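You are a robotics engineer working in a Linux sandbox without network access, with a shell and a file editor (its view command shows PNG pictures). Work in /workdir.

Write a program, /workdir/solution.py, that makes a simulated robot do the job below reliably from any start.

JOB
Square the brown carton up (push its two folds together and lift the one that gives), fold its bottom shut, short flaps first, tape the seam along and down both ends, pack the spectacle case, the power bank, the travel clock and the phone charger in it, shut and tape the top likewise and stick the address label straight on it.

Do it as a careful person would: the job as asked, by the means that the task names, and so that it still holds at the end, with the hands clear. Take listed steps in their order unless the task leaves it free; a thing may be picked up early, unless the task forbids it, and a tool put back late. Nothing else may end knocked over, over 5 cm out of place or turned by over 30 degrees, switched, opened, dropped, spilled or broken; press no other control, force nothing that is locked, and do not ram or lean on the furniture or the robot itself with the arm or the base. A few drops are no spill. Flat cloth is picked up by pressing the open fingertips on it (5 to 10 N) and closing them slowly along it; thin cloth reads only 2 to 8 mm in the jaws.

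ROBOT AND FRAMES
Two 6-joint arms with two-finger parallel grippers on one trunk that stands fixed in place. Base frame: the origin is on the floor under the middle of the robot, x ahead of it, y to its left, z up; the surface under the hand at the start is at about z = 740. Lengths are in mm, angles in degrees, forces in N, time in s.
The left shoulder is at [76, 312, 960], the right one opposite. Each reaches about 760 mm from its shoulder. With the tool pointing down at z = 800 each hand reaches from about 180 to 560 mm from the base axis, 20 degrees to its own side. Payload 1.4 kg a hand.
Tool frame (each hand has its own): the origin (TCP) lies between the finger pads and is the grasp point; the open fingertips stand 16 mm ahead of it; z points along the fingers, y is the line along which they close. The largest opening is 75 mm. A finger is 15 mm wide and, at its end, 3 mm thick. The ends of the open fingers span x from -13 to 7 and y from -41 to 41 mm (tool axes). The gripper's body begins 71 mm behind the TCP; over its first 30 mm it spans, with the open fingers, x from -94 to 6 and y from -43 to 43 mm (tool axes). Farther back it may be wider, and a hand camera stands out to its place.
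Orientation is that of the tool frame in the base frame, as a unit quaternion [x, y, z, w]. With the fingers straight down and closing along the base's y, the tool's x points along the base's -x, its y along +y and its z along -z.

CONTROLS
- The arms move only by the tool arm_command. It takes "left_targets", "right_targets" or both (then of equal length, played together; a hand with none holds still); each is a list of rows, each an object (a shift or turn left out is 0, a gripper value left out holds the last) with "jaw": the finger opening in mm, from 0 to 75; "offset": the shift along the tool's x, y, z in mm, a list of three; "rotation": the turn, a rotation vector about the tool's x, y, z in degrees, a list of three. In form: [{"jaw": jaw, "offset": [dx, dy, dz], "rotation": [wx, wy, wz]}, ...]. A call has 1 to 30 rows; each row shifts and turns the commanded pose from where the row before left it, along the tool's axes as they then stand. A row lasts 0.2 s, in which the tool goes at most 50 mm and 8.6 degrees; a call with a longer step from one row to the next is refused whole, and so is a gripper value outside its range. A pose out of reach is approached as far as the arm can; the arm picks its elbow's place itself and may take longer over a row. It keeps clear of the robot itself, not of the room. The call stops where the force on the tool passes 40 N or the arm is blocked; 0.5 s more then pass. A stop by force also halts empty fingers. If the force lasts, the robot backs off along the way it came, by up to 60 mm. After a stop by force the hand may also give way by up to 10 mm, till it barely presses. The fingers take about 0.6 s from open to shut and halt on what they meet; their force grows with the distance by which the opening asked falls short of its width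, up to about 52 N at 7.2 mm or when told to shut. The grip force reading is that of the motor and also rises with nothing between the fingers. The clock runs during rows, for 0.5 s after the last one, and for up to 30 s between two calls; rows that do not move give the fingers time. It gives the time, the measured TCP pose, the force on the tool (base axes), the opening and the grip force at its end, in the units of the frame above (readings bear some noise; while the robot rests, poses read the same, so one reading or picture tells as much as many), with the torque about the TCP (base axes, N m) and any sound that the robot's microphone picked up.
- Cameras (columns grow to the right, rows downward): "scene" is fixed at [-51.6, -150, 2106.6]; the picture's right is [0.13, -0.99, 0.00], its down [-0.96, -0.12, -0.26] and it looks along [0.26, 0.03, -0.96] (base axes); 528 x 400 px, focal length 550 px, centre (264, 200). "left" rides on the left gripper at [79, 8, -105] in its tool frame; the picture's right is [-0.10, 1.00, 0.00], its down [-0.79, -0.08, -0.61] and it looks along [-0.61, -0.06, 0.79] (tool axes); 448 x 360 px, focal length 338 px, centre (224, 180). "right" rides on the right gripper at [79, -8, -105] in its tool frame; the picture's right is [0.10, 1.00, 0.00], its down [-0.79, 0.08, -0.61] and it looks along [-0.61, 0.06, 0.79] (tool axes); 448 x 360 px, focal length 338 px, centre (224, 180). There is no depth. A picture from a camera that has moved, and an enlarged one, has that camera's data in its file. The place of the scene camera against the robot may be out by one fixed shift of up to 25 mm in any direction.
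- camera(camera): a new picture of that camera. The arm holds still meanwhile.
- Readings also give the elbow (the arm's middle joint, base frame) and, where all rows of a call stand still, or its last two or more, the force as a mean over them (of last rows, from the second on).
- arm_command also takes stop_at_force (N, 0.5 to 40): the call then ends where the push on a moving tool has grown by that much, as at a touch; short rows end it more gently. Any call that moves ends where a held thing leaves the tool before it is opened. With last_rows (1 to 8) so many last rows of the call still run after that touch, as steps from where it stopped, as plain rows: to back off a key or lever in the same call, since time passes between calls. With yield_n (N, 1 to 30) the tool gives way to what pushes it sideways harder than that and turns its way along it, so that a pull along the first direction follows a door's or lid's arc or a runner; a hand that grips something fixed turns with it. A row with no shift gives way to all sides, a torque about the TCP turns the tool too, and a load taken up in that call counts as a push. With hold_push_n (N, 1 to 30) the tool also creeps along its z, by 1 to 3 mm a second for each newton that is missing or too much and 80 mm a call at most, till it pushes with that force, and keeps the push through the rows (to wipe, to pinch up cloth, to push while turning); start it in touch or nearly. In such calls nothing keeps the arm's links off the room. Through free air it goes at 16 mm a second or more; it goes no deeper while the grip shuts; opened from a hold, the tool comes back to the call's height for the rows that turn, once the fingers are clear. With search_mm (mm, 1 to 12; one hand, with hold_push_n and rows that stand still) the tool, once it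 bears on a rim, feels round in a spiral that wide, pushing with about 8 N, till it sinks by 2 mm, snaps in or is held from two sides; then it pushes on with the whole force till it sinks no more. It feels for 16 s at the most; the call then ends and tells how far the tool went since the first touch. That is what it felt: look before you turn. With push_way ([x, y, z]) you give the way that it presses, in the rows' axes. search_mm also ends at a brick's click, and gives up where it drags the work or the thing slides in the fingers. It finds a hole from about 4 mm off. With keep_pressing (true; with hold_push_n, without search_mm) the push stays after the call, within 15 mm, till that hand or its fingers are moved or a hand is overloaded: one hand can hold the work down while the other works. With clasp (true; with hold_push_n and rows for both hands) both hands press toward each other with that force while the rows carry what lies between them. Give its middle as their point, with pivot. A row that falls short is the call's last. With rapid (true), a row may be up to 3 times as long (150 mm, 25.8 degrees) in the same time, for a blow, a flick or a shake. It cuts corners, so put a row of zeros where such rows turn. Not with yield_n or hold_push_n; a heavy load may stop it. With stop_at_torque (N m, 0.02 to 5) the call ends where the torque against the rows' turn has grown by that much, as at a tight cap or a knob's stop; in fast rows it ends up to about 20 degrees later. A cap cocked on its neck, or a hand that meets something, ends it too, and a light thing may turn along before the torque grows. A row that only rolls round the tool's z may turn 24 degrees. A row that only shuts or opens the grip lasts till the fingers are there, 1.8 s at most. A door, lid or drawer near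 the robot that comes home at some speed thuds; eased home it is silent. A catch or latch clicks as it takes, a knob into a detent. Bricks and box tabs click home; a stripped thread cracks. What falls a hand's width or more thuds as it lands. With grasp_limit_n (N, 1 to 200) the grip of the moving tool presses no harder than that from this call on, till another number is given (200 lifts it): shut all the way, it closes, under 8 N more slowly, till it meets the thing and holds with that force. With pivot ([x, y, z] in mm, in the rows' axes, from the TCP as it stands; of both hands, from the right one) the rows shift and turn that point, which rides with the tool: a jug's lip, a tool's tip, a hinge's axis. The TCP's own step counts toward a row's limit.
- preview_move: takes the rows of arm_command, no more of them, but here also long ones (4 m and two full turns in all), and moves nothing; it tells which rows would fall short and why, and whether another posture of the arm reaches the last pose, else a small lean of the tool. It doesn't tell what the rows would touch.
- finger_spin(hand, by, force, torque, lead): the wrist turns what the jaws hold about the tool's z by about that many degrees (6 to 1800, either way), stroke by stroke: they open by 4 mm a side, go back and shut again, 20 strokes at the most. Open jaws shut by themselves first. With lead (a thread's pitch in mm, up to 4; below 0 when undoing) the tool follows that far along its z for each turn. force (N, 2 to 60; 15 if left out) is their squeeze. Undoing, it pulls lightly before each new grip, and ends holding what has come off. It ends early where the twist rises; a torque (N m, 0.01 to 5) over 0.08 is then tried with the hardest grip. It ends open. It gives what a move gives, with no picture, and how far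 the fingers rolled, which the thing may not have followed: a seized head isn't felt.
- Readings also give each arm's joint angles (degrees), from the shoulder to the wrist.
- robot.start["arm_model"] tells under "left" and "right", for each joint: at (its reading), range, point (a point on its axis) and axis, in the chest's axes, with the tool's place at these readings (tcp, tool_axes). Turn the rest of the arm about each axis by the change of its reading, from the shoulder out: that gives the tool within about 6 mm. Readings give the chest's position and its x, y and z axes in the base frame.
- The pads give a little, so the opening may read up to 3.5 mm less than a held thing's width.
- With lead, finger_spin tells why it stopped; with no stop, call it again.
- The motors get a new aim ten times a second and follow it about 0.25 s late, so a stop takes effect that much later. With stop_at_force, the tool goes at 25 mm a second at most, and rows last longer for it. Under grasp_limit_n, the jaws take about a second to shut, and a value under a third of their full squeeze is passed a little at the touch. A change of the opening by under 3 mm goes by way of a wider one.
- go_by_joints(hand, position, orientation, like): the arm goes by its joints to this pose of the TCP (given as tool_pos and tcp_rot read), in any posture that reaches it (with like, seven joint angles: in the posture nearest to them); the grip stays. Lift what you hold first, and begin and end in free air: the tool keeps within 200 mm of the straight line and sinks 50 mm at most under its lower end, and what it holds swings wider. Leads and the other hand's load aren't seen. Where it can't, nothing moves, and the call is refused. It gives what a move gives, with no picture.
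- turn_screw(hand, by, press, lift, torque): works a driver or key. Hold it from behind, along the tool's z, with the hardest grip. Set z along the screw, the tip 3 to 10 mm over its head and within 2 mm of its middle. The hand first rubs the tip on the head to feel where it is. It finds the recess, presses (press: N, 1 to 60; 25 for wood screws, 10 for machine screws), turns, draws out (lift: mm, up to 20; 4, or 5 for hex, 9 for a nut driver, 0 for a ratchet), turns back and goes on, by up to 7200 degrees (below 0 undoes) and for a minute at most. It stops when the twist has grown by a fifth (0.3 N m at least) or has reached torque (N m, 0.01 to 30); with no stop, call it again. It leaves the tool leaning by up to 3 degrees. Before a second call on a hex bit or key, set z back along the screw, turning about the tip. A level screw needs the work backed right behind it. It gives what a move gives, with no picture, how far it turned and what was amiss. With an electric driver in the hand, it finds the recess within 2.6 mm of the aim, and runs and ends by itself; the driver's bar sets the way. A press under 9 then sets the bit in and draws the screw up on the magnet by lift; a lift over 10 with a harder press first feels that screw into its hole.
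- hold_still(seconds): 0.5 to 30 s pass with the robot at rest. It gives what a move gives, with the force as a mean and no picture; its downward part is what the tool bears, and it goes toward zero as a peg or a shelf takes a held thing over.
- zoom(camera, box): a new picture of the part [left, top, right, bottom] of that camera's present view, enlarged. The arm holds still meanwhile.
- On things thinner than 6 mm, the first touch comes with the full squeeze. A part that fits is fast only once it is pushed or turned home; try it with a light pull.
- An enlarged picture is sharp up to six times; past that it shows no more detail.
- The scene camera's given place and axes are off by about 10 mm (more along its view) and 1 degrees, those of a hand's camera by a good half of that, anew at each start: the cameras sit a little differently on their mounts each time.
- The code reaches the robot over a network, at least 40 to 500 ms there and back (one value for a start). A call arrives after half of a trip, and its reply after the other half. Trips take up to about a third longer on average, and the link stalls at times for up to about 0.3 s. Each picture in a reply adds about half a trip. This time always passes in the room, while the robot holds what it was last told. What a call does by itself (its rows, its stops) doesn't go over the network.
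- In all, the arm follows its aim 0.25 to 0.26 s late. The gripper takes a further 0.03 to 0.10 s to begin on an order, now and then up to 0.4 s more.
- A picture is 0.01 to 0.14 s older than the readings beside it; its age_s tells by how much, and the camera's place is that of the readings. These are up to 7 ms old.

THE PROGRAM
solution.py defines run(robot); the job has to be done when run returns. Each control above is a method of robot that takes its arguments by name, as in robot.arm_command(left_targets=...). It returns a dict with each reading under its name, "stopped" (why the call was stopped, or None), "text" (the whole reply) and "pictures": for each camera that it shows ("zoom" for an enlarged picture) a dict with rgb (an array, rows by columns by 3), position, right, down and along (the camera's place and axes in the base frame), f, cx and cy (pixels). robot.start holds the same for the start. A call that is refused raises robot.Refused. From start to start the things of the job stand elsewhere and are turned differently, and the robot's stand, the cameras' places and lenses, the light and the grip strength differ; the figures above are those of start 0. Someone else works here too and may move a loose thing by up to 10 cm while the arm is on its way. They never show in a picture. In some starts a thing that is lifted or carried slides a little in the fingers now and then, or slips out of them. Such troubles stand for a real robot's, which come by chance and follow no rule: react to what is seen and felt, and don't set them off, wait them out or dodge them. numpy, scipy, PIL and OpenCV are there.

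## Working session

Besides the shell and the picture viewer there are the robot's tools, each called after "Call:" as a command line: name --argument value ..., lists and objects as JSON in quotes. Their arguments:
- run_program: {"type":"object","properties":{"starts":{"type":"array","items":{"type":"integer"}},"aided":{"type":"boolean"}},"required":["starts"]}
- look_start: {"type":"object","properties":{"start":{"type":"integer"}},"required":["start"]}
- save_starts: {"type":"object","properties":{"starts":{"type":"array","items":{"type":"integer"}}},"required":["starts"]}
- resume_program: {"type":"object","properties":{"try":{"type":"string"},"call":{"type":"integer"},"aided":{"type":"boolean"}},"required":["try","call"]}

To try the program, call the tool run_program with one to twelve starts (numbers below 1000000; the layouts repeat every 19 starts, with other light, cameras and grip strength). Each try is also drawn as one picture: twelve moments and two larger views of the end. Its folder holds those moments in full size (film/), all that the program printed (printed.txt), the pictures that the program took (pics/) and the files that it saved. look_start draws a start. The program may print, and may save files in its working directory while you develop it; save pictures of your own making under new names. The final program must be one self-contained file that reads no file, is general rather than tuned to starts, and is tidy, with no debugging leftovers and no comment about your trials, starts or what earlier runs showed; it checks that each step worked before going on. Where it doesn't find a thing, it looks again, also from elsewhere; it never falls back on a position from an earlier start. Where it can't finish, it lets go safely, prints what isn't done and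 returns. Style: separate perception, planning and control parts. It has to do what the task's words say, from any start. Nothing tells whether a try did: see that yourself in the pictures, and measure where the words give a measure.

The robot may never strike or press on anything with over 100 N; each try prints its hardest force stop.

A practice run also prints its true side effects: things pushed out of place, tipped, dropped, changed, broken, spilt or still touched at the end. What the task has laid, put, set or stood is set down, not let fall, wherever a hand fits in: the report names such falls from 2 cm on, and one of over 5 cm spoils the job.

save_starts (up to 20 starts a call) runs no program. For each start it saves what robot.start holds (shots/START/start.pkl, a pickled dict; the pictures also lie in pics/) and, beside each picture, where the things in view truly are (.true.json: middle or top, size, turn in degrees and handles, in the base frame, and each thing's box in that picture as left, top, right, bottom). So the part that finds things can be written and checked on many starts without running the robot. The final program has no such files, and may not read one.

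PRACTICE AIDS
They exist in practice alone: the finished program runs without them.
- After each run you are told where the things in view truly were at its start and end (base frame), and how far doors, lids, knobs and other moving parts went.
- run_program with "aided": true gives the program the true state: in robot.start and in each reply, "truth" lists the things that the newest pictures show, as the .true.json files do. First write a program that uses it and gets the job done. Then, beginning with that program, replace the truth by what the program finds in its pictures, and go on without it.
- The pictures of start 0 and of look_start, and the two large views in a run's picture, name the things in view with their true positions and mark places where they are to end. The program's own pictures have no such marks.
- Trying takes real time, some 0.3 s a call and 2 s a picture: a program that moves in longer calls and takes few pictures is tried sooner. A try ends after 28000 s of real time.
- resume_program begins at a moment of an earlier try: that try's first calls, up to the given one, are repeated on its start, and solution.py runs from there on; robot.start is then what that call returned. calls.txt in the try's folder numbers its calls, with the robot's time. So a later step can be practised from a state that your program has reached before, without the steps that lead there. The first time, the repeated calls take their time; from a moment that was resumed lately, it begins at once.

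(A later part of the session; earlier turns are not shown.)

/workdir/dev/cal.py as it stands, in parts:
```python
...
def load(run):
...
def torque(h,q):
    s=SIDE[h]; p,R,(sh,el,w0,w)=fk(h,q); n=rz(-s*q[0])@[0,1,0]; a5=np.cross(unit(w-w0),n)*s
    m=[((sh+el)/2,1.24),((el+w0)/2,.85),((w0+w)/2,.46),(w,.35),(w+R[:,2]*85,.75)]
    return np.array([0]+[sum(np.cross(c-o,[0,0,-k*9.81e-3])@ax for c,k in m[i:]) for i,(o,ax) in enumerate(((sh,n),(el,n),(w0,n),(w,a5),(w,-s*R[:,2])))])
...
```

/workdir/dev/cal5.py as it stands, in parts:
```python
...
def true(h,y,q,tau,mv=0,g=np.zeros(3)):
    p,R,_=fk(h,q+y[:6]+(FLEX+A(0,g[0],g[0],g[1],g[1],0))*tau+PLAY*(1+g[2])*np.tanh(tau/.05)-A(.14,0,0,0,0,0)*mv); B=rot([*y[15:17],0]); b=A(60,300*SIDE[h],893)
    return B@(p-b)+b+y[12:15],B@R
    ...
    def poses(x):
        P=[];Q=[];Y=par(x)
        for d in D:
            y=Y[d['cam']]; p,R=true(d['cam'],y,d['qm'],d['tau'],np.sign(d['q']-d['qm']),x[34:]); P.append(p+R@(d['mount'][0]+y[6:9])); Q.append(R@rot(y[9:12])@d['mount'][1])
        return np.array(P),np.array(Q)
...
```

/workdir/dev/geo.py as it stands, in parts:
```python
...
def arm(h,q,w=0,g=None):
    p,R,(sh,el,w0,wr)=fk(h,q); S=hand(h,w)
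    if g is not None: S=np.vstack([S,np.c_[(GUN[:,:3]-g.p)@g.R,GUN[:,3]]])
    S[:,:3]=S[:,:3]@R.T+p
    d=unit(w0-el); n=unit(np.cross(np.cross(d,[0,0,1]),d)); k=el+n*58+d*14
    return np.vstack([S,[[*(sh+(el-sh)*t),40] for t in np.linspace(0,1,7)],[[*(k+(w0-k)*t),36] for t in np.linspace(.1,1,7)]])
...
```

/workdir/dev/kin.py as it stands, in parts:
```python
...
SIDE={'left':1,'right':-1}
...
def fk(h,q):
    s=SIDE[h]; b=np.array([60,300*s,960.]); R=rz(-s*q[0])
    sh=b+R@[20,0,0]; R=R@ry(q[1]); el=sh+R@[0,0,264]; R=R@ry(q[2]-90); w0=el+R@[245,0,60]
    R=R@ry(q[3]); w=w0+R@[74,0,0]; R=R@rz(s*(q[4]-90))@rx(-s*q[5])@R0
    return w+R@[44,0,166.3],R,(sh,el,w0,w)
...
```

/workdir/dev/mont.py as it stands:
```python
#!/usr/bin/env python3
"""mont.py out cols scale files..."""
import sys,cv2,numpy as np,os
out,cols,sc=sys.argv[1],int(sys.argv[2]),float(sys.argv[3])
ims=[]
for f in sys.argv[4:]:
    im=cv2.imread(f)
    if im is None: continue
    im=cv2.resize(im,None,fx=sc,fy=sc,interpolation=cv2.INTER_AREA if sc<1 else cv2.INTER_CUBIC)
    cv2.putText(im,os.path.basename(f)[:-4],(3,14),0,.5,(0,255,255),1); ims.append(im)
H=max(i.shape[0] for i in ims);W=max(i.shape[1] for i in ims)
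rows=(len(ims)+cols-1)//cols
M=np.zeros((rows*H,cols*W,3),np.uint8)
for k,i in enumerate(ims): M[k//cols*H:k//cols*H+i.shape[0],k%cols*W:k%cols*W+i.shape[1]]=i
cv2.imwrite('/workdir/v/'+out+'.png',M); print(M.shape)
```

```bash
cd /workdir; python3 -c "
import json
for s in range(19):
    T={}
    for c in('scene','left','right'):
        t=json.load(open(f'shots/{s}/pics/000_{c}.true.json'))
        for x in (t if isinstance(t,list) else t.get('things',t)): T[x['name']]=x
    o=[]
    for k,n in(('brown carton inside','C'),('carton leaflet','L'),('red tape gun','G'),('label feeder','F'),('spectacle case','case'),('power bank','bank'),('travel clock','clk'),('phone charger','chg')):
        x=T.get(k)
        o.append(n+(' %d,%d/%d'%(*(x.get('centre') or x.get('top'))[:2],x['yaw']) if x else ' -'))
    print(s,' | '.join(o))
"; cat runs/035_start9/printed.txt | tail -40; cat runs/037_start9/printed.txt | tail -30
```

```text
0 C 226,-117/-85 | L 569,-210/-90 | G - | F 556,91/-96 | case 346,208/-148 | bank 306,68/-61 | clk 428,79/6 | chg 523,230/-112
1 C 395,-245/-90 | L 668,-310/-90 | G - | F 636,20/-90 | case 398,141/-165 | bank 323,7/71 | clk 463,-38/-99 | chg 500,135/37
2 C 295,-145/-90 | L - | G - | F 536,120/-90 | case 317,196/-174 | bank 221,102/-84 | clk 412,9/-96 | chg 345,87/76
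3 C 440,-264/-89 | L 705,-270/-92 | G - | F - | case 427,91/-119 | bank 577,191/172 | clk 466,-63/156 | chg 557,1/-57
4 C 326,-250/-101 | L 598,-236/-87 | G - | F - | case 428,152/-109 | bank 299,-6/149 | clk 418,-35/119 | chg 609,191/-96
5 C 375,-224/-105 | L - | G - | F - | case 461,238/-118 | bank 452,32/-114 | clk 332,158/22 | chg 466,133/-9
6 C 395,-145/-90 | L 669,-210/-90 | G 478,-543/5 | F - | case 343,205/-122 | bank 301,35/-4 | clk 444,99/-10 | chg 460,14/-93
7 C 295,-195/-90 | L 568,-260/-90 | G 378,-593/5 | F - | case 423,201/80 | bank 218,106/9 | clk 421,-15/-11 | chg 285,221/159
8 C 295,-145/-90 | L 569,-210/-90 | G - | F - | case 257,113/-76 | bank 233,20/99 | clk 477,247/-108 | chg 394,265/-91
9 C 295,-145/-90 | L 569,-210/-90 | G - | F 536,120/-90 | case 219,194/149 | bank 363,45/102 | clk 380,220/115 | chg 497,243/21
10 C 255,-232/-88 | L 564,-310/-91 | G - | F - | case 283,146/116 | bank 271,-17/-13 | clk 429,-52/-176 | chg 440,164/-82
11 C 287,-148/-103 | L 561,-260/-88 | G - | F - | case 265,74/6 | bank 397,42/-171 | clk 344,295/117 | chg 354,175/-98
12 C 445,-195/-90 | L 718,-260/-90 | G - | F - | case 369,173/14 | bank 445,24/100 | clk 546,218/-15 | chg 571,114/31
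13 C 420,-214/-90 | L 668,-260/-90 | G - | F - | case 377,145/-88 | bank 359,-1/-166 | clk 492,5/170 | chg 503,162/-113
14 C 260,-84/-86 | L 563,-166/-87 | G - | F - | case 244,323/-154 | bank 243,127/67 | clk 343,134/-175 | chg 366,260/108
15 C 295,-245/-90 | L 568,-310/-90 | G - | F - | case 285,133/-29 | bank 253,-72/-87 | clk 400,-81/34 | chg 400,153/34
16 C 295,-195/-90 | L 568,-260/-90 | G - | F 536,70/-90 | case 288,232/174 | bank 216,51/1 | clk 511,181/-37 | chg 401,166/-56
17 C 394,-200/-98 | L - | G - | F - | case 544,212/34 | bank 349,-17/-18 | clk 403,223/112 | chg 455,21/-12
18 C 247,-147/-80 | L 559,-191/-91 | G - | F 560,213/-94 | case 268,314/154 | bank 264,95/-160 | clk 389,119/-149 | chg 381,346/-49
165 (-40, 868, -25, (0, 0)) [ -2 -41 870] true [ -3 -36 874] [22 -2  0] F [ 0  2 -1] [357.0, -90.0] 
166 (-12, 868, -25, (0, 0)) [ -2 -14 867] true [ -2 -12 870] [22 -2 -1] F [ 3 -2 -2] [357.0, -90.0] 
167 (-12, 868, -25, (4, 0)) [ -3 -11 867] true [ -5 -12 870] [22 -2  0] F [ 1 -6 -2] [357.0, -89.0] heard: rip
168 (-12, 895, -25, (3, 2)) [  9 -11 906] true [  6 -11 908] [22 -4  0] F [ 1 -6 -4] [357.0, -89.0] 
169 (-12, 918, -25, (3, 2)) [  0  15 937] true [ -3  15 939] [26 -4  3] F [ 0 -2 -8] [357.0, -89.0] heard: rip
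170 (-10, 930, -25, (0, 2)) [  8   1 950] true [  5   1 951] [23 -5  1] F [ 2 -1 -4] [357.0, -89.0] 
171 (5, 932, -20, (2, 0)) [ -7  26 938] true [-10  26 938] [19 -2  2] F [-1 -1 -8] [357.0, -89.0] 
172 (15, 930, -20, (2, -6)) [-17  29 926] true [-16  30 929] [18 -1  2] F [ 1 -2  5] [357.0, -89.0] 
174 (70, 930, -20, (2, -6)) [ -6  89 928] true [ -6  88 930] [19 -1  2] F [-3 -2 -2] [357.0, -89.0] heard: snap, rip
175 (140, 930, -20, (2, -6)) [ -6 157 930] true [ -6 154 930] [17 -1  2] F [-3 -6 -2] [357.0, -89.0] heard: rip, rip
179 bbf:90.5 fbf:90.5 ftf:1.1 lbf:94 lw:90.7 rbf:93.6 rw:90.7 C352,-89,866 y-93 t90
180 (140, 945, -20, (0, 0)) [ -1 148 941] true [ -1 146 939] [16 -2  0] F [-3 -2 -8] [347.0, -90.0] 
183 bbf:90.5 fbf:90.5 ftf:1.4 lbf:92.8 lw:90.7 rbf:93 rw:90.7 C350,-178,866 y-90 t90 
! [ 427. -291.    0.] 0.0
186 (180, 930, 0, (2, -6)) [  1 204 930] true [  6 204 930] [-1 -3  2] F [ 1 -3  2] [350.0, -178.0] heard: rip
187 (215, 930, 20, (2, -6)) [-12 250 896] true [ -4 248 895] [-22   0   6] F [ 1  0 -4] [350.0, -193.0] heard: rip, snap
bbf:90.4 bw:89.3 fbf:90.5 lbf:92 lw:90.7 rbf:92.8 C350,-193,866 y-90 t90
189 (222, 930, 65, (2, -4)) [ 16 259 893] true [ 35 262 892] [-62  -6   5] F [ -4 -15  -4] [350.0, -193.0] the right wrist leant on something, up to 6 N
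190 (236, 926, 70, (2, -1)) [ 13 254 904] true [ 33 257 903] [-64  -6   4] F [-3 -9 -3] [350.0, -193.0] right hand out of reach, approached as far as the arm can: row 2 (row 2: the arm would meet the other arm; short by 5.0 mm and 3.0 degrees) | the right wrist leant on something, up to 5 N
191 (240, 910, 70, (0, -2)) [ 14 255 903] true [ 34 257 903] [-65  -6   4] F [ 0 -4 -2] [350.0, -193.0] right hand out of reach, approached as far as the arm can: row 1 (row 1: the arm would meet the other arm; short by 6.0 mm and 1.0 degrees) | the right wrist leant on something, up to 4 N
193 (239, 890, 70, (-1, -2)) [ 14 255 903] true [ 34 257 903] [-65  -6   4] F [-2 -7 -2] [350.0, -193.0] right hand out of reach, approached as far as the arm can: row 1 (row 1: the arm would meet the other arm; short by 7.0 mm and 1.0 degrees)
194 (239, 860, 70, (-1, -2)) [ 14 255 903] true [ 34 257 903] [-65  -6   4] F [-2 -6 -2] [350.0, -193.0] right hand out of reach, approached as far as the arm can: row 1 (row 1: the arm would meet the other arm; short by 8.0 mm and 0.0 degrees)
196 (240, 858, 60, (0, -2)) [ 15 270 891] true [ 30 274 890] [-55  -6   6] F [ 1  4 -4] [350.0, -193.0] the right wrist leant on something, up to 5 N
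197 (240, 858, 50, (0, -2)) [ 12 268 894] true [ 23 271 892] [-46  -5   5] F [ 4 13 -1] [350.0, -193.0] 
198 (240, 858, 40, (0, -2)) [ 11 266 897] true [ 21 269 894] [-36  -4   5] F [ 3  9 -3] [350.0, -193.0] 
199 (240, 858, 30, (0, -2)) [  9 263 897] true [ 17 264 896] [-26  -4   5] F [ 3  7 -2] [350.0, -193.0] 
200 (270, 858, 30, (0, 0)) [  6 285 909] true [ 15 286 907] [-27  -3   4] F [ 0  3 -4] [350.0, -193.0] 
202 (290, 1000, 0, (0, 0)) [   3  280 1052] true [   3  281 1050] [ 4 -1  3] F [ -3  -2 -11] [350.0, -193.0] 
bbf:90.4 bw:89.3 fbf:90.5 lbf:92 lw:90.7 rbf:92.8 C350,-193,866 y-90 t90
real 82 calls 203
190 (222, 930, 78, (0, -3)) [ -2 233 911] true [ 19 238 912] [-80  -5   4] F [ 1  6 -3] [350.0, -181.0] 
! clear 81 28 [50.3 41.2 56.4 52.4 90.2 45.3]
l p375,-118,931 e27,-34,77 r-12,-8,0 F-2,2,16 w0 
194 (232, 927, 78, (-0.5, -2)) [ -8 234 908] true [ 11 236 911] [-83  -3   3] F [-4 -7 -3] [351.0, -181.0] 
195 (238, 918, 78, (-1, 0)) [-15 233 920] true [  3 233 925] [-86  -2   2] F [-4 -6 -3] [351.0, -181.0] 
196 (239, 905, 75, (-1, 0)) [-14 234 909] true [  5 236 910] [-84  -2   2] F [ 2  2 -5] [351.0, -181.0] 
197 (239, 890, 72, (-2, 0)) [-12 233 890] true [  7 236 891] [-80  -3   3] F [ 4 18 -6] [351.0, -181.0] heard: rip
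198 (239, 875, 70, (-3, 0)) [-10 234 876] true [  8 236 881] [-79  -4   4] F [ 1  9 -5] [351.0, -181.0] 
199 (239, 860, 70, (-4, 0)) [-12 235 865] true [  5 237 874] [-78  -3   3] F [-2  5 -1] [351.0, -182.0] heard: rip
200 (239, 845, 70, (-5, 0)) [-11 234 846] true [  5 230 863] [-80  -4   4] F [-2  0 -1] [351.0, -187.0] 
bbf:90.3 btf:2.7 bw:89.3 fbf:90.4 lbf:91.8 lw:90.7 C351,-187,866 y-91 t90
201 (239, 850, 70.0, (0, 0)) [-14 230 856] true [  7 244 862] [-75  -3   3] F [-3 -9 -3] [351.0, -187.0] 
202 (250, 850, 66.33333333333333, (0, 0)) [-11 245 856] true [  8 259 849] [-70  -3   2] F [ 0 -4 -5] [351.0, -187.0] 
203 (260, 850, 63.0, (0, 0)) [-11 248 850] true [  8 254 846] [-72  -3   2] F [ 0 -2 -6] [351.0, -187.0] right hand out of reach, approached as far as the arm can: row 1 (row 1: the arm would meet the other arm; short by 5.0 mm and 1.0 degrees)
204 (270, 850, 59.666666666666664, (0, 0)) [-12 246 852] true [  6 248 850] [-74  -3   2] F [ 0 -2 -4] [351.0, -187.0] right hand out of reach, approached as far as the arm can: row 1 (row 1: the arm would meet the other arm; short by 5.0 mm and 2.0 degrees)
205 (285, 850, 54.666666666666664, (0, 0)) [-12 246 852] true [  6 248 850] [-74  -3   2] F [ 0 -2 -6] [351.0, -187.0] right hand out of reach, approached as far as the arm can: row 1 (row 1: the arm would meet the other arm; short by 7.0 mm and 3.0 degrees)
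real 34 calls 206
```

View /workdir/runs/037_start9/film.png

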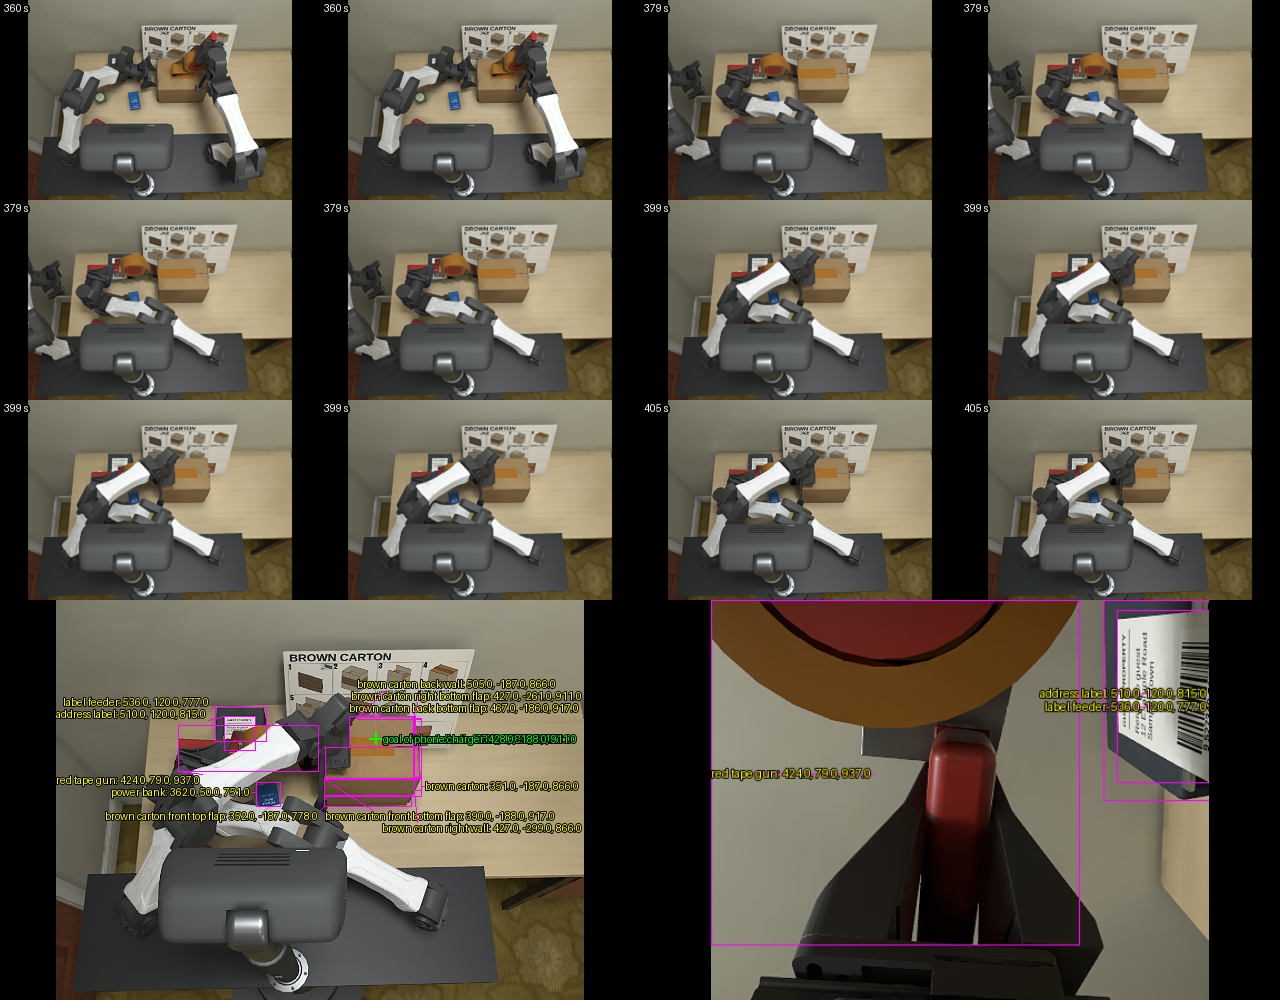

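```bash
cd /workdir; ls runs/044_start9/pics | head -8; ls runs/005_start9/pics; ls runs/002_start*/pics runs/003_start*/pics runs/004_start*/pics 2>/dev/null | head -40; dev/mont.py a 3 1 shots/9/pics/000_right.png shots/9/pics/000_left.png shots/4/pics/000_right.png $(ls runs/025_start9/pics/*.png | grep -v /000_ | tail -3)
```

```text
000_left.json
000_left.png
000_right.json
000_right.png
000_scene.json
000_scene.png
004_scene.json
004_scene.png
000_left.json
000_left.png
000_right.json
000_right.png
000_scene.json
000_scene.png
002_scene.json
002_scene.png
003_zoom.json
003_zoom.png
004_zoom.json
004_zoom.png
005_zoom.json
005_zoom.png
006_zoom.json
006_zoom.png
007_zoom.json
007_zoom.png
008_zoom.json
008_zoom.png
009_zoom.json
009_zoom.png
025_right.json
025_right.png
027_right.json
027_right.png
029_right.json
029_right.png
032_right.json
032_right.png
034_right.json
034_right.png
runs/002_start1/pics:
000_left.json
000_left.png
000_right.json
000_right.png
000_scene.json
000_scene.png

runs/003_start9/pics:
000_left.json
000_left.png
000_right.json
000_right.png
000_scene.json
000_scene.png

runs/004_start9/pics:
000_left.json
000_left.png
000_right.json
000_right.png
000_scene.json
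000_scene.png
002_scene.json
002_scene.png
(800, 1584, 3)
```

View /workdir/v/a.png

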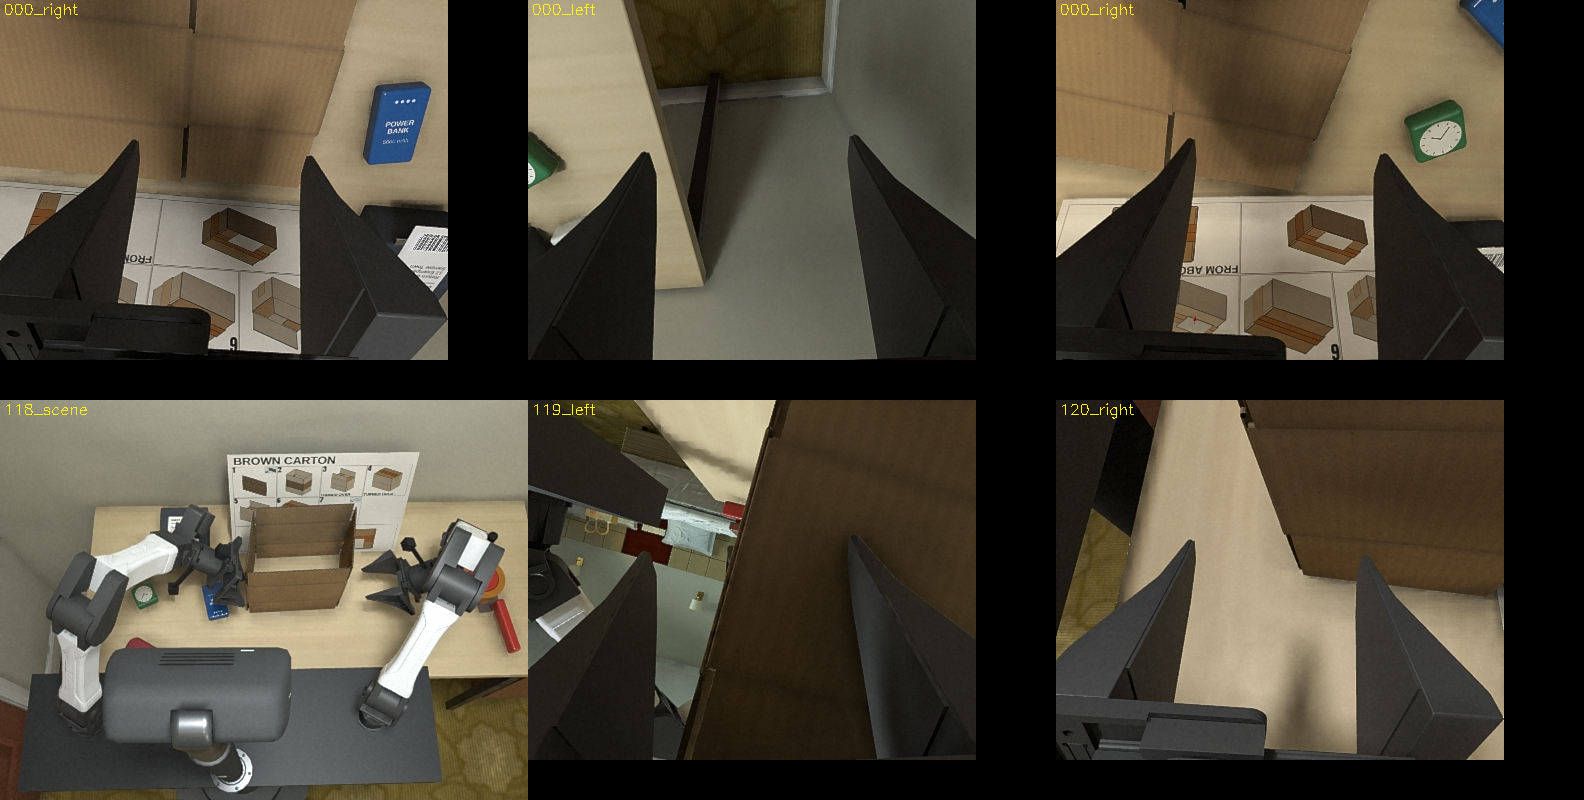

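```bash
mkdir -p /workdir/src /workdir/states && cd /workdir/src && cat > 10_geometry.py <<'EOF'
"""Squares up a flat carton, shuts and tapes its bottom, packs it, shuts and tapes its top and labels it.

The parts, in order: geometry, models of the robot and the things, perception, planning, control, the job.
Lengths are in mm, angles in degrees, forces in N. A pose is a 4 x 4 matrix in the base frame.
"""
from dataclasses import dataclass, field, replace
from itertools import combinations, product

import cv2
import numpy as np
from numpy.linalg import inv, norm
from scipy.spatial.distance import cdist
from scipy.spatial.transform import Rotation


class Setback(Exception):
    """A step did not work out."""


# ======================================================================================================
# GEOMETRY
# ======================================================================================================

def vec(*values):
    return np.array(values, float)


def unit(v):
    return np.asarray(v, float) / np.maximum(norm(v, axis=-1, keepdims=True), 1e-9)


def shift(x=0.0, y=0.0, z=0.0):
    pose = np.eye(4)
    pose[:3, 3] = x, y, z
    return pose


def turn(axis, degrees):
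    """Rotation about a coordinate axis; an array of angles gives an array of poses."""
    angle = np.radians(degrees)
    i, j = (axis + 1) % 3, (axis + 2) % 3
    pose = np.zeros(np.shape(angle) + (4, 4))
    pose[..., axis, axis] = pose[..., 3, 3] = 1
    pose[..., i, i] = pose[..., j, j] = np.cos(angle)
    pose[..., j, i] = np.sin(angle)
    pose[..., i, j] = -np.sin(angle)
    return pose


def rx(degrees):
    return turn(0, degrees)


def ry(degrees):
    return turn(1, degrees)


def rz(degrees):
    return turn(2, degrees)


def sin(degrees):
    return np.sin(np.radians(degrees))


def cos(degrees):
    return np.cos(np.radians(degrees))


def atan2(y, x):
    return np.degrees(np.arctan2(y, x))


def wrap(degrees, period=360):
    return (degrees + period / 2) % period - period / 2


def spin(rotation_vector):
    pose = np.eye(4)
    pose[:3, :3] = Rotation.from_rotvec(rotation_vector, degrees=True).as_matrix()
    return pose


def spin_of(pose):
    return Rotation.from_matrix(pose[:3, :3]).as_rotvec(degrees=True)


def heading(pose):
    return atan2(pose[1, 0], pose[0, 0])


def place(pose, points):
    """Points given in a pose's frame, in the base frame."""
    return np.asarray(points, float) @ pose[:3, :3].T + pose[:3, 3]


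def along(pose, x=0.0, y=0.0, z=0.0):
    """A vector given in a pose's axes, in the base axes."""
    return pose[:3, :3] @ vec(x, y, z)


def apart(a, b):
    """Distance and angle between two poses."""
    return norm(a[:3, 3] - b[:3, 3]), norm(spin_of(inv(a) @ b))


def blend(a, b, share, pivot=(0, 0, 0)):
    """The pose part of the way from a to b, with the pivot going straight."""
    pose = a @ spin(share * spin_of(inv(a) @ b))
    pose[:3, 3] += (1 - share) * place(a, pivot) + share * place(b, pivot) - place(pose, pivot)
    return pose


def facing(origin, z, x):
    """Poses at origin with their z along z and their x as near to x as can be."""
    z = unit(z)
    y = unit(np.cross(z, x))
    pose = np.zeros(z.shape[:-1] + (4, 4))
    pose[..., :3, :] = np.stack([np.cross(y, z), y, z, np.broadcast_to(origin, z.shape)], axis=-1)
    pose[..., 3, 3] = 1
    return pose


CUBE = np.array(list(product((-1, 1), repeat=3)), float)


@dataclass
class Box:
    pose: np.ndarray
    half: np.ndarray

    def corners(self):
        return place(self.pose, CUBE * self.half)

    def distance(self, points):
        beyond = np.abs((points - self.pose[:3, 3]) @ self.pose[:3, :3]) - self.half
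        return norm(np.maximum(beyond, 0), axis=-1) + np.minimum(beyond.max(axis=-1), 0)


EOF
cat > 20_robot.py <<'EOF'
# ======================================================================================================
# MODEL OF THE ROBOT
# ======================================================================================================

TABLE = 740.0
DOWN = ry(180)                          # tool straight down, closing along the base's y
TIP = vec(2, 0, 16)                     # the end of the shut fingers, in the tool frame
OPEN = 75.0
FLANGE = ry(90) @ shift(44, 0, 166.3)   # from the last joint to the tool
UPPER_ARM, FOREARM, FOREARM_RISE, WRIST_LINK = 264.0, 245.0, 60.0, 74.0
JOINT_RANGE = np.array([[-148, -88, 24, -88, 2, -118], [173, 118, 175, 88, 178, 118]], float)
STIFFNESS = np.radians([80, 80, 80, 10, 10, 10])        # N m for each degree that a joint lags its command
FRICTION = vec(0.3, 0.83, 0.48, 0.35, 0.42, 0.42)       # degrees of lag before a joint moves
FLEX = vec(0, 0.03, 0.03, 0.2, 0.2, 0)                  # degrees for each N m, unseen by the motors
PLAY = vec(0, 0.15, 0.15, 0.15, 0.15, 0)                # degrees, taken up on the side of the load
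LINK_WEIGHTS = ((1, (0, 0, 132), 12.2), (2, (122, 0, 30), 8.3), (3, (37, 0, 0), 4.5),
                (4, (0, 0, 0), 3.4), (5, (85, 0, 0), 7.4))
ROBOT_BODY = [Box(shift(-50, 0, 871), vec(200, 450, 22)), Box(shift(0, 0, 1150), vec(70, 70, 260)),
              Box(shift(10, 0, 1450), vec(100, 150, 110))]


def link_frames(side, joints):
    """The frames of the six joints and of the tool; side is 1 for the left arm and -1 for the right."""
    q = np.moveaxis(np.asarray(joints, float), -1, 0)
    frames = [shift(60, 300 * side, 960) @ rz(-side * q[0])]
    for step in (shift(20) @ ry(q[1]), shift(z=UPPER_ARM) @ ry(q[2] - 90),
                 shift(FOREARM, 0, FOREARM_RISE) @ ry(q[3]), shift(WRIST_LINK) @ rz(side * (q[4] - 90)),
                 rx(-side * q[5]), FLANGE):
        frames.append(frames[-1] @ step)
    return frames


def joints_for(side, tool):
    """Inverse kinematics. A pose beyond reach comes out with the elbow past its range."""
    hand = shift(-60, -300 * side, -960) @ tool @ inv(FLANGE)
    azimuth = atan2(hand[..., 1, 3], hand[..., 0, 3])
    hand = rz(-azimuth) @ hand
    swing = np.degrees(np.arcsin(np.clip(hand[..., 1, 0], -1, 1)))
    pitch = wrap(atan2(-hand[..., 2, 0], hand[..., 0, 0]) - 60) + 60
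    rolled = rz(-swing) @ ry(-pitch) @ hand
    out = hand[..., 0, 3] - 20 - WRIST_LINK * cos(pitch)
    up = hand[..., 2, 3] + WRIST_LINK * sin(pitch)
    lower = np.hypot(FOREARM, FOREARM_RISE)
    stretch = (out ** 2 + up ** 2 - UPPER_ARM ** 2 - lower ** 2) / (2 * UPPER_ARM * lower)
    bend = np.degrees(np.arccos(np.clip(stretch, -1, 1))) - 60 * np.maximum(stretch - 1, 0)
    shoulder = atan2(out, up) - atan2(lower * sin(bend), UPPER_ARM + lower * cos(bend))
    elbow = bend + atan2(FOREARM_RISE, FOREARM)
    return np.stack([-side * azimuth, shoulder, elbow, pitch - shoulder - elbow + 90, 90 + side * swing,
                     -side * atan2(rolled[..., 2, 1], rolled[..., 1, 1])], axis=-1)


def levers(side, frames, point):
    """The torque on each joint for a unit force at a point along each base axis (6 x 3, in m)."""
    axes = [sign * frame[..., :3, column] for frame, column, sign
            in zip(frames, (2, 1, 1, 1, 2, 0), (-side, 1, 1, 1, side, -side))]
    arms = [point - frame[..., :3, 3] for frame in frames[:6]]
    return np.cross(np.stack(axes, axis=-2), np.stack(arms, axis=-2)) / 1000


def gravity_torques(side, joints):
    frames = link_frames(side, joints)
    return sum(-weight * levers(side, frames, place(frames[link], centre))[:, 2] * (np.arange(6) <= link)
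               for link, centre, weight in LINK_WEIGHTS)


def sag(side, joints, effort=0.0):
    """How far the links lie from the motors' readings, under their weight and the motors' further effort."""
    torques = gravity_torques(side, joints) - effort
    return FLEX * torques + PLAY * np.tanh(torques / 0.05)


def hand_spheres(side, jaw):
    """Spheres (x, y, z, radius) in the tool frame that fill the hand, from the fingertips back."""
    fingers = [(x, sign * (jaw / 2 + out), z, radius) for x, z, out, radius
               in ((2, 11, 1, 5), (-3, -2, 1, 9), (-6, -18, 2, 13), (-25, -28, 3, 13), (-8, -42, 5, 16),
                   (-38, -45, 5, 18), (-70, -52, 4, 18)) for sign in (-1, 1)]
    body = [(x, y, -69, 17) for x in (-78, -44, -10) for y in (-27, 0, 27)]
    wrist = [(-44, 0, -100, 31), (-44, 0, -130, 31), (-44, 0, -166, 38)]
    camera = [(0, 0, -115, 15), (35, 0, -115, 15), (75, 8 * side, -112, 22)]
    return np.array(fingers + body + wrist + camera, float)


UPPER_ARM_SPHERES = np.array([(0, 0, z, 40) for z in np.linspace(0, UPPER_ARM, 7)])
FOREARM_SPHERES = np.array([(x, 0, FOREARM_RISE, 36) for x in np.linspace(24, FOREARM, 7)])


@dataclass
class Load:
    """What a hand carries, in the tool frame."""
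    spheres: np.ndarray = field(default_factory=lambda: np.zeros((0, 4)))
    weight: float = 0.0
    centre: tuple = (0, 0, 0)


@dataclass
class Aim:
    """Where a tool is to be, with which opening, and the force that its point `at` is to exert."""
    pose: np.ndarray
    jaw: float = None
    force: tuple = (0, 0, 0)
    at: tuple = tuple(TIP)

    def moved(self, by):
        return replace(self, pose=shift(*by) @ self.pose)

    def pressing(self, force):
        return replace(self, force=force)

    def towards(self, other, share):
        force = (1 - share) * vec(*self.force) + share * vec(*other.force)
        return replace(other, pose=blend(self.pose, other.pose, share, other.at), force=force)


class Arm:
    """One arm: its calibration and its present state. Joint angles are the true ones unless called `read`."""

    def __init__(self, name, side):
        self.name, self.side = name, side
        self.offsets = np.zeros(6)      # true joint angles less their readings
        self.base = np.eye(4)           # true place of the arm against its drawing
        self.camera = np.eye(4)         # the hand camera in the tool frame
        self.load = Load()
        self.read = np.zeros(6)
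        self.effort = np.zeros(6)       # torques asked for beyond the arm's own weight
        self.width = OPEN

    @property
    def joints(self):
        return self.read + self.offsets + sag(self.side, self.read, self.effort)

    @property
    def pose(self):
        return self.tool(self.joints)

    @property
    def tip(self):
        return place(self.pose, TIP)

    def tool(self, joints):
        return self.base @ link_frames(self.side, joints)[-1]

    def solve(self, pose):
        return joints_for(self.side, inv(self.base) @ pose)

    def margin(self, joints):
        """Degrees left to the nearest joint limit."""
        read = joints - self.offsets
        return np.minimum(read - JOINT_RANGE[0], JOINT_RANGE[1] - read).min(axis=-1)

    def levers(self, joints, point):
        frames = link_frames(self.side, joints)
        return levers(self.side, frames, (frames[-1] @ vec(*point, 1))[..., :3])

    def effort_for(self, joints, force, at):
        """The torques that bear the load and exert a force at a point of the tool."""
        pushing = np.einsum('...ij,...j->...i', self.levers(joints, at), np.asarray(force, float))
        return pushing + self.levers(joints, self.load.centre)[..., 2] * self.load.weight

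    def spheres(self, joints, jaw=None):
        """Centres and radii of the spheres that fill the hand, its load, the forearm and the upper arm."""
        frames = link_frames(self.side, joints)
        hand = np.vstack([hand_spheres(self.side, self.width if jaw is None else jaw), self.load.spheres])
        parts = ((frames[6], hand), (frames[2], FOREARM_SPHERES), (frames[1], UPPER_ARM_SPHERES))
        centres = [own[:, :3] @ np.swapaxes(frame[..., :3, :3], -1, -2) + frame[..., None, :3, 3]
                   for frame, own in parts]
        return np.concatenate(centres, axis=-2) + self.base[:3, 3], np.concatenate([own[:, 3] for _, own in parts])


EOF
cd /workdir; cat src/10_geometry.py src/20_robot.py > /tmp/t.py; cat >> /tmp/t.py <<'EOF'
import sys; sys.path.insert(0,'/workdir/dev')
import kin,cal,pickle
q=vec(20,30,80,40,60,33)
for h,s in kin.SIDE.items():
    T=link_frames(s,q)[-1]; p,R,_=kin.fk(h,q); print(np.abs(T[:3,3]-p).max(),np.abs(T[:3,:3]-R).max(),joints_for(s,T),gravity_torques(s,q)*10,cal.torque(h,q)*10)
S=pickle.load(open('shots/9/start.pkl','rb')); print({k:v for k,v in S.items() if k not in('pictures','arm_model','text')}); print({k:v for k,v in S['pictures']['left'].items() if k!='rgb'}, S['pictures']['left']['rgb'].dtype)
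EOF
python3 /tmp/t.py; grep -h -o "STOP.*" runs/0*/printed.txt | sort | uniq -c | sort -rn | head; head -c 600 runs/044_start9/calls.txt; nproc; free -g
```

```text
5.684341886080802e-14 5.551115123125783e-17 [20. 30. 80. 40. 60. 33.] [ 0.  95.5 56.3  7.6  2.7  0. ] [ 0.  95.6 56.4  7.5  2.7  0. ]
5.684341886080802e-14 5.551115123125783e-17 [20. 30. 80. 40. 60. 33.] [ 0.  95.5 56.3  7.6  2.7  0. ] [ 0.  95.6 56.4  7.5  2.7  0. ]
{'stopped': None, 'clock': 0.0, 'left_tool_pos': [266.0, 461.1, 953.3], 'left_tcp_rot': [-0.002, 1.0, 0.005, -0.002], 'left_force': [0.2, -0.1, 0.3], 'left_moment': [0.0, 0.02, 0.03], 'left_width': 74.9, 'left_grip_force': 0.0, 'left_joint angles': [-32.5, 5.7, 0.0, 104.7, 69.4, 90.7, -32.3], 'left_elbow': [98.9, 325.0, 1222.9], 'right_tool_pos': [296.3, -154.5, 975.6], 'right_tcp_rot': [0.0, 1.0, 0.004, 0.0], 'right_force': [-0.3, -0.4, -0.4], 'right_moment': [0.02, 0.02, -0.01], 'right_width': 74.9, 'right_grip_force': 0.1, 'right_joint angles': [27.2, 9.3, 0.0, 95.6, 74.9, 89.6, 27.2], 'right_elbow': [115.0, -271.1, 1220.9], 'chest position': [0.0, -0.0, 960.2], 'chest axes': [[1.0, -0.0004, 0.0], [0.0004, 1.0, 0.0], [0.0, 0.0, 1.0]]}
{'position': array([ 187.2,  467.8, 1058.9]), 'right': array([0.1, 1. , 0. ]), 'down': array([ 0.8, -0.1,  0.6]), 'along': array([ 0.6, -0. , -0.8]), 'f': 338.5, 'cx': 224.0, 'cy': 180.0, 'age_s': 0.051} uint8
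      1 STOP stopped in row 8 (left hand): the force on the tool passed its limit at 40 N (the readings are from after the stop); the commanded pose is now the measured one
      1 STOP stopped in row 4 (right hand): the force on the tool passed its limit at 40 N (the readings are from after the stop); the commanded pose is now the measured one
      1 STOP stopped in row 3 (right hand): the force on the tool passed its limit at 40 N (the readings are from after the stop); the commanded pose is now the measured one
      1 STOP stopped in row 24 (left hand): the arm was blocked (hand on something outside); the commanded pose is now the measured one
      1 STOP stopped in row 18 (left hand): the arm was blocked (hand on something outside); the commanded pose is now the measured one
      1 STOP stopped in row 16 (right hand): the force on the tool passed its limit at 40 N (the readings are from after the stop); the commanded pose is now the measured one
      1 STOP stopped in row 16 (left hand): the arm was blocked (hand on something outside); the commanded pose is now the measured one
      1 STOP stopped in row 15 (left hand): the force on the tool passed its limit at 40 N (the readings are from after the stop); the commanded pose is now the measured one
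      1 STOP stopped in row 10 (left hand): the arm was blocked (hand on something outside); the commanded pose is now the measured one
1 2.0 s arm_command
2 5.3 s arm_command
3 5.5 s camera
4 9.3 s arm_command
5 10.5 s hold_still
6 10.7 s camera
7 14.1 s arm_command
8 15.2 s hold_still
9 15.4 s camera
10 18.2 s arm_command
11 19.4 s hold_still
12 19.6 s camera
13 25.6 s arm_command
14 26.8 s hold_still
15 27.0 s camera
16 32.4 s arm_command
17 33.6 s hold_still
18 33.8 s camera
19 37.0 s arm_command
20 38.1 s hold_still
21 38.3 s camera
22 41.3 s arm_command
23 42.5 s hold_still
24 42.7 s camera
25 45.5 s arm_command
26 46.7 s hold_still
27 46.9 s camera
28 50.5 s arm_command
29 51.7 s hold_still
30 51.9 s camera
31 57.6 s ar2
               total        used        free      shared  buff/cache   available
Mem:               3           0           3           0           0           3
Swap:              0           0           0
```

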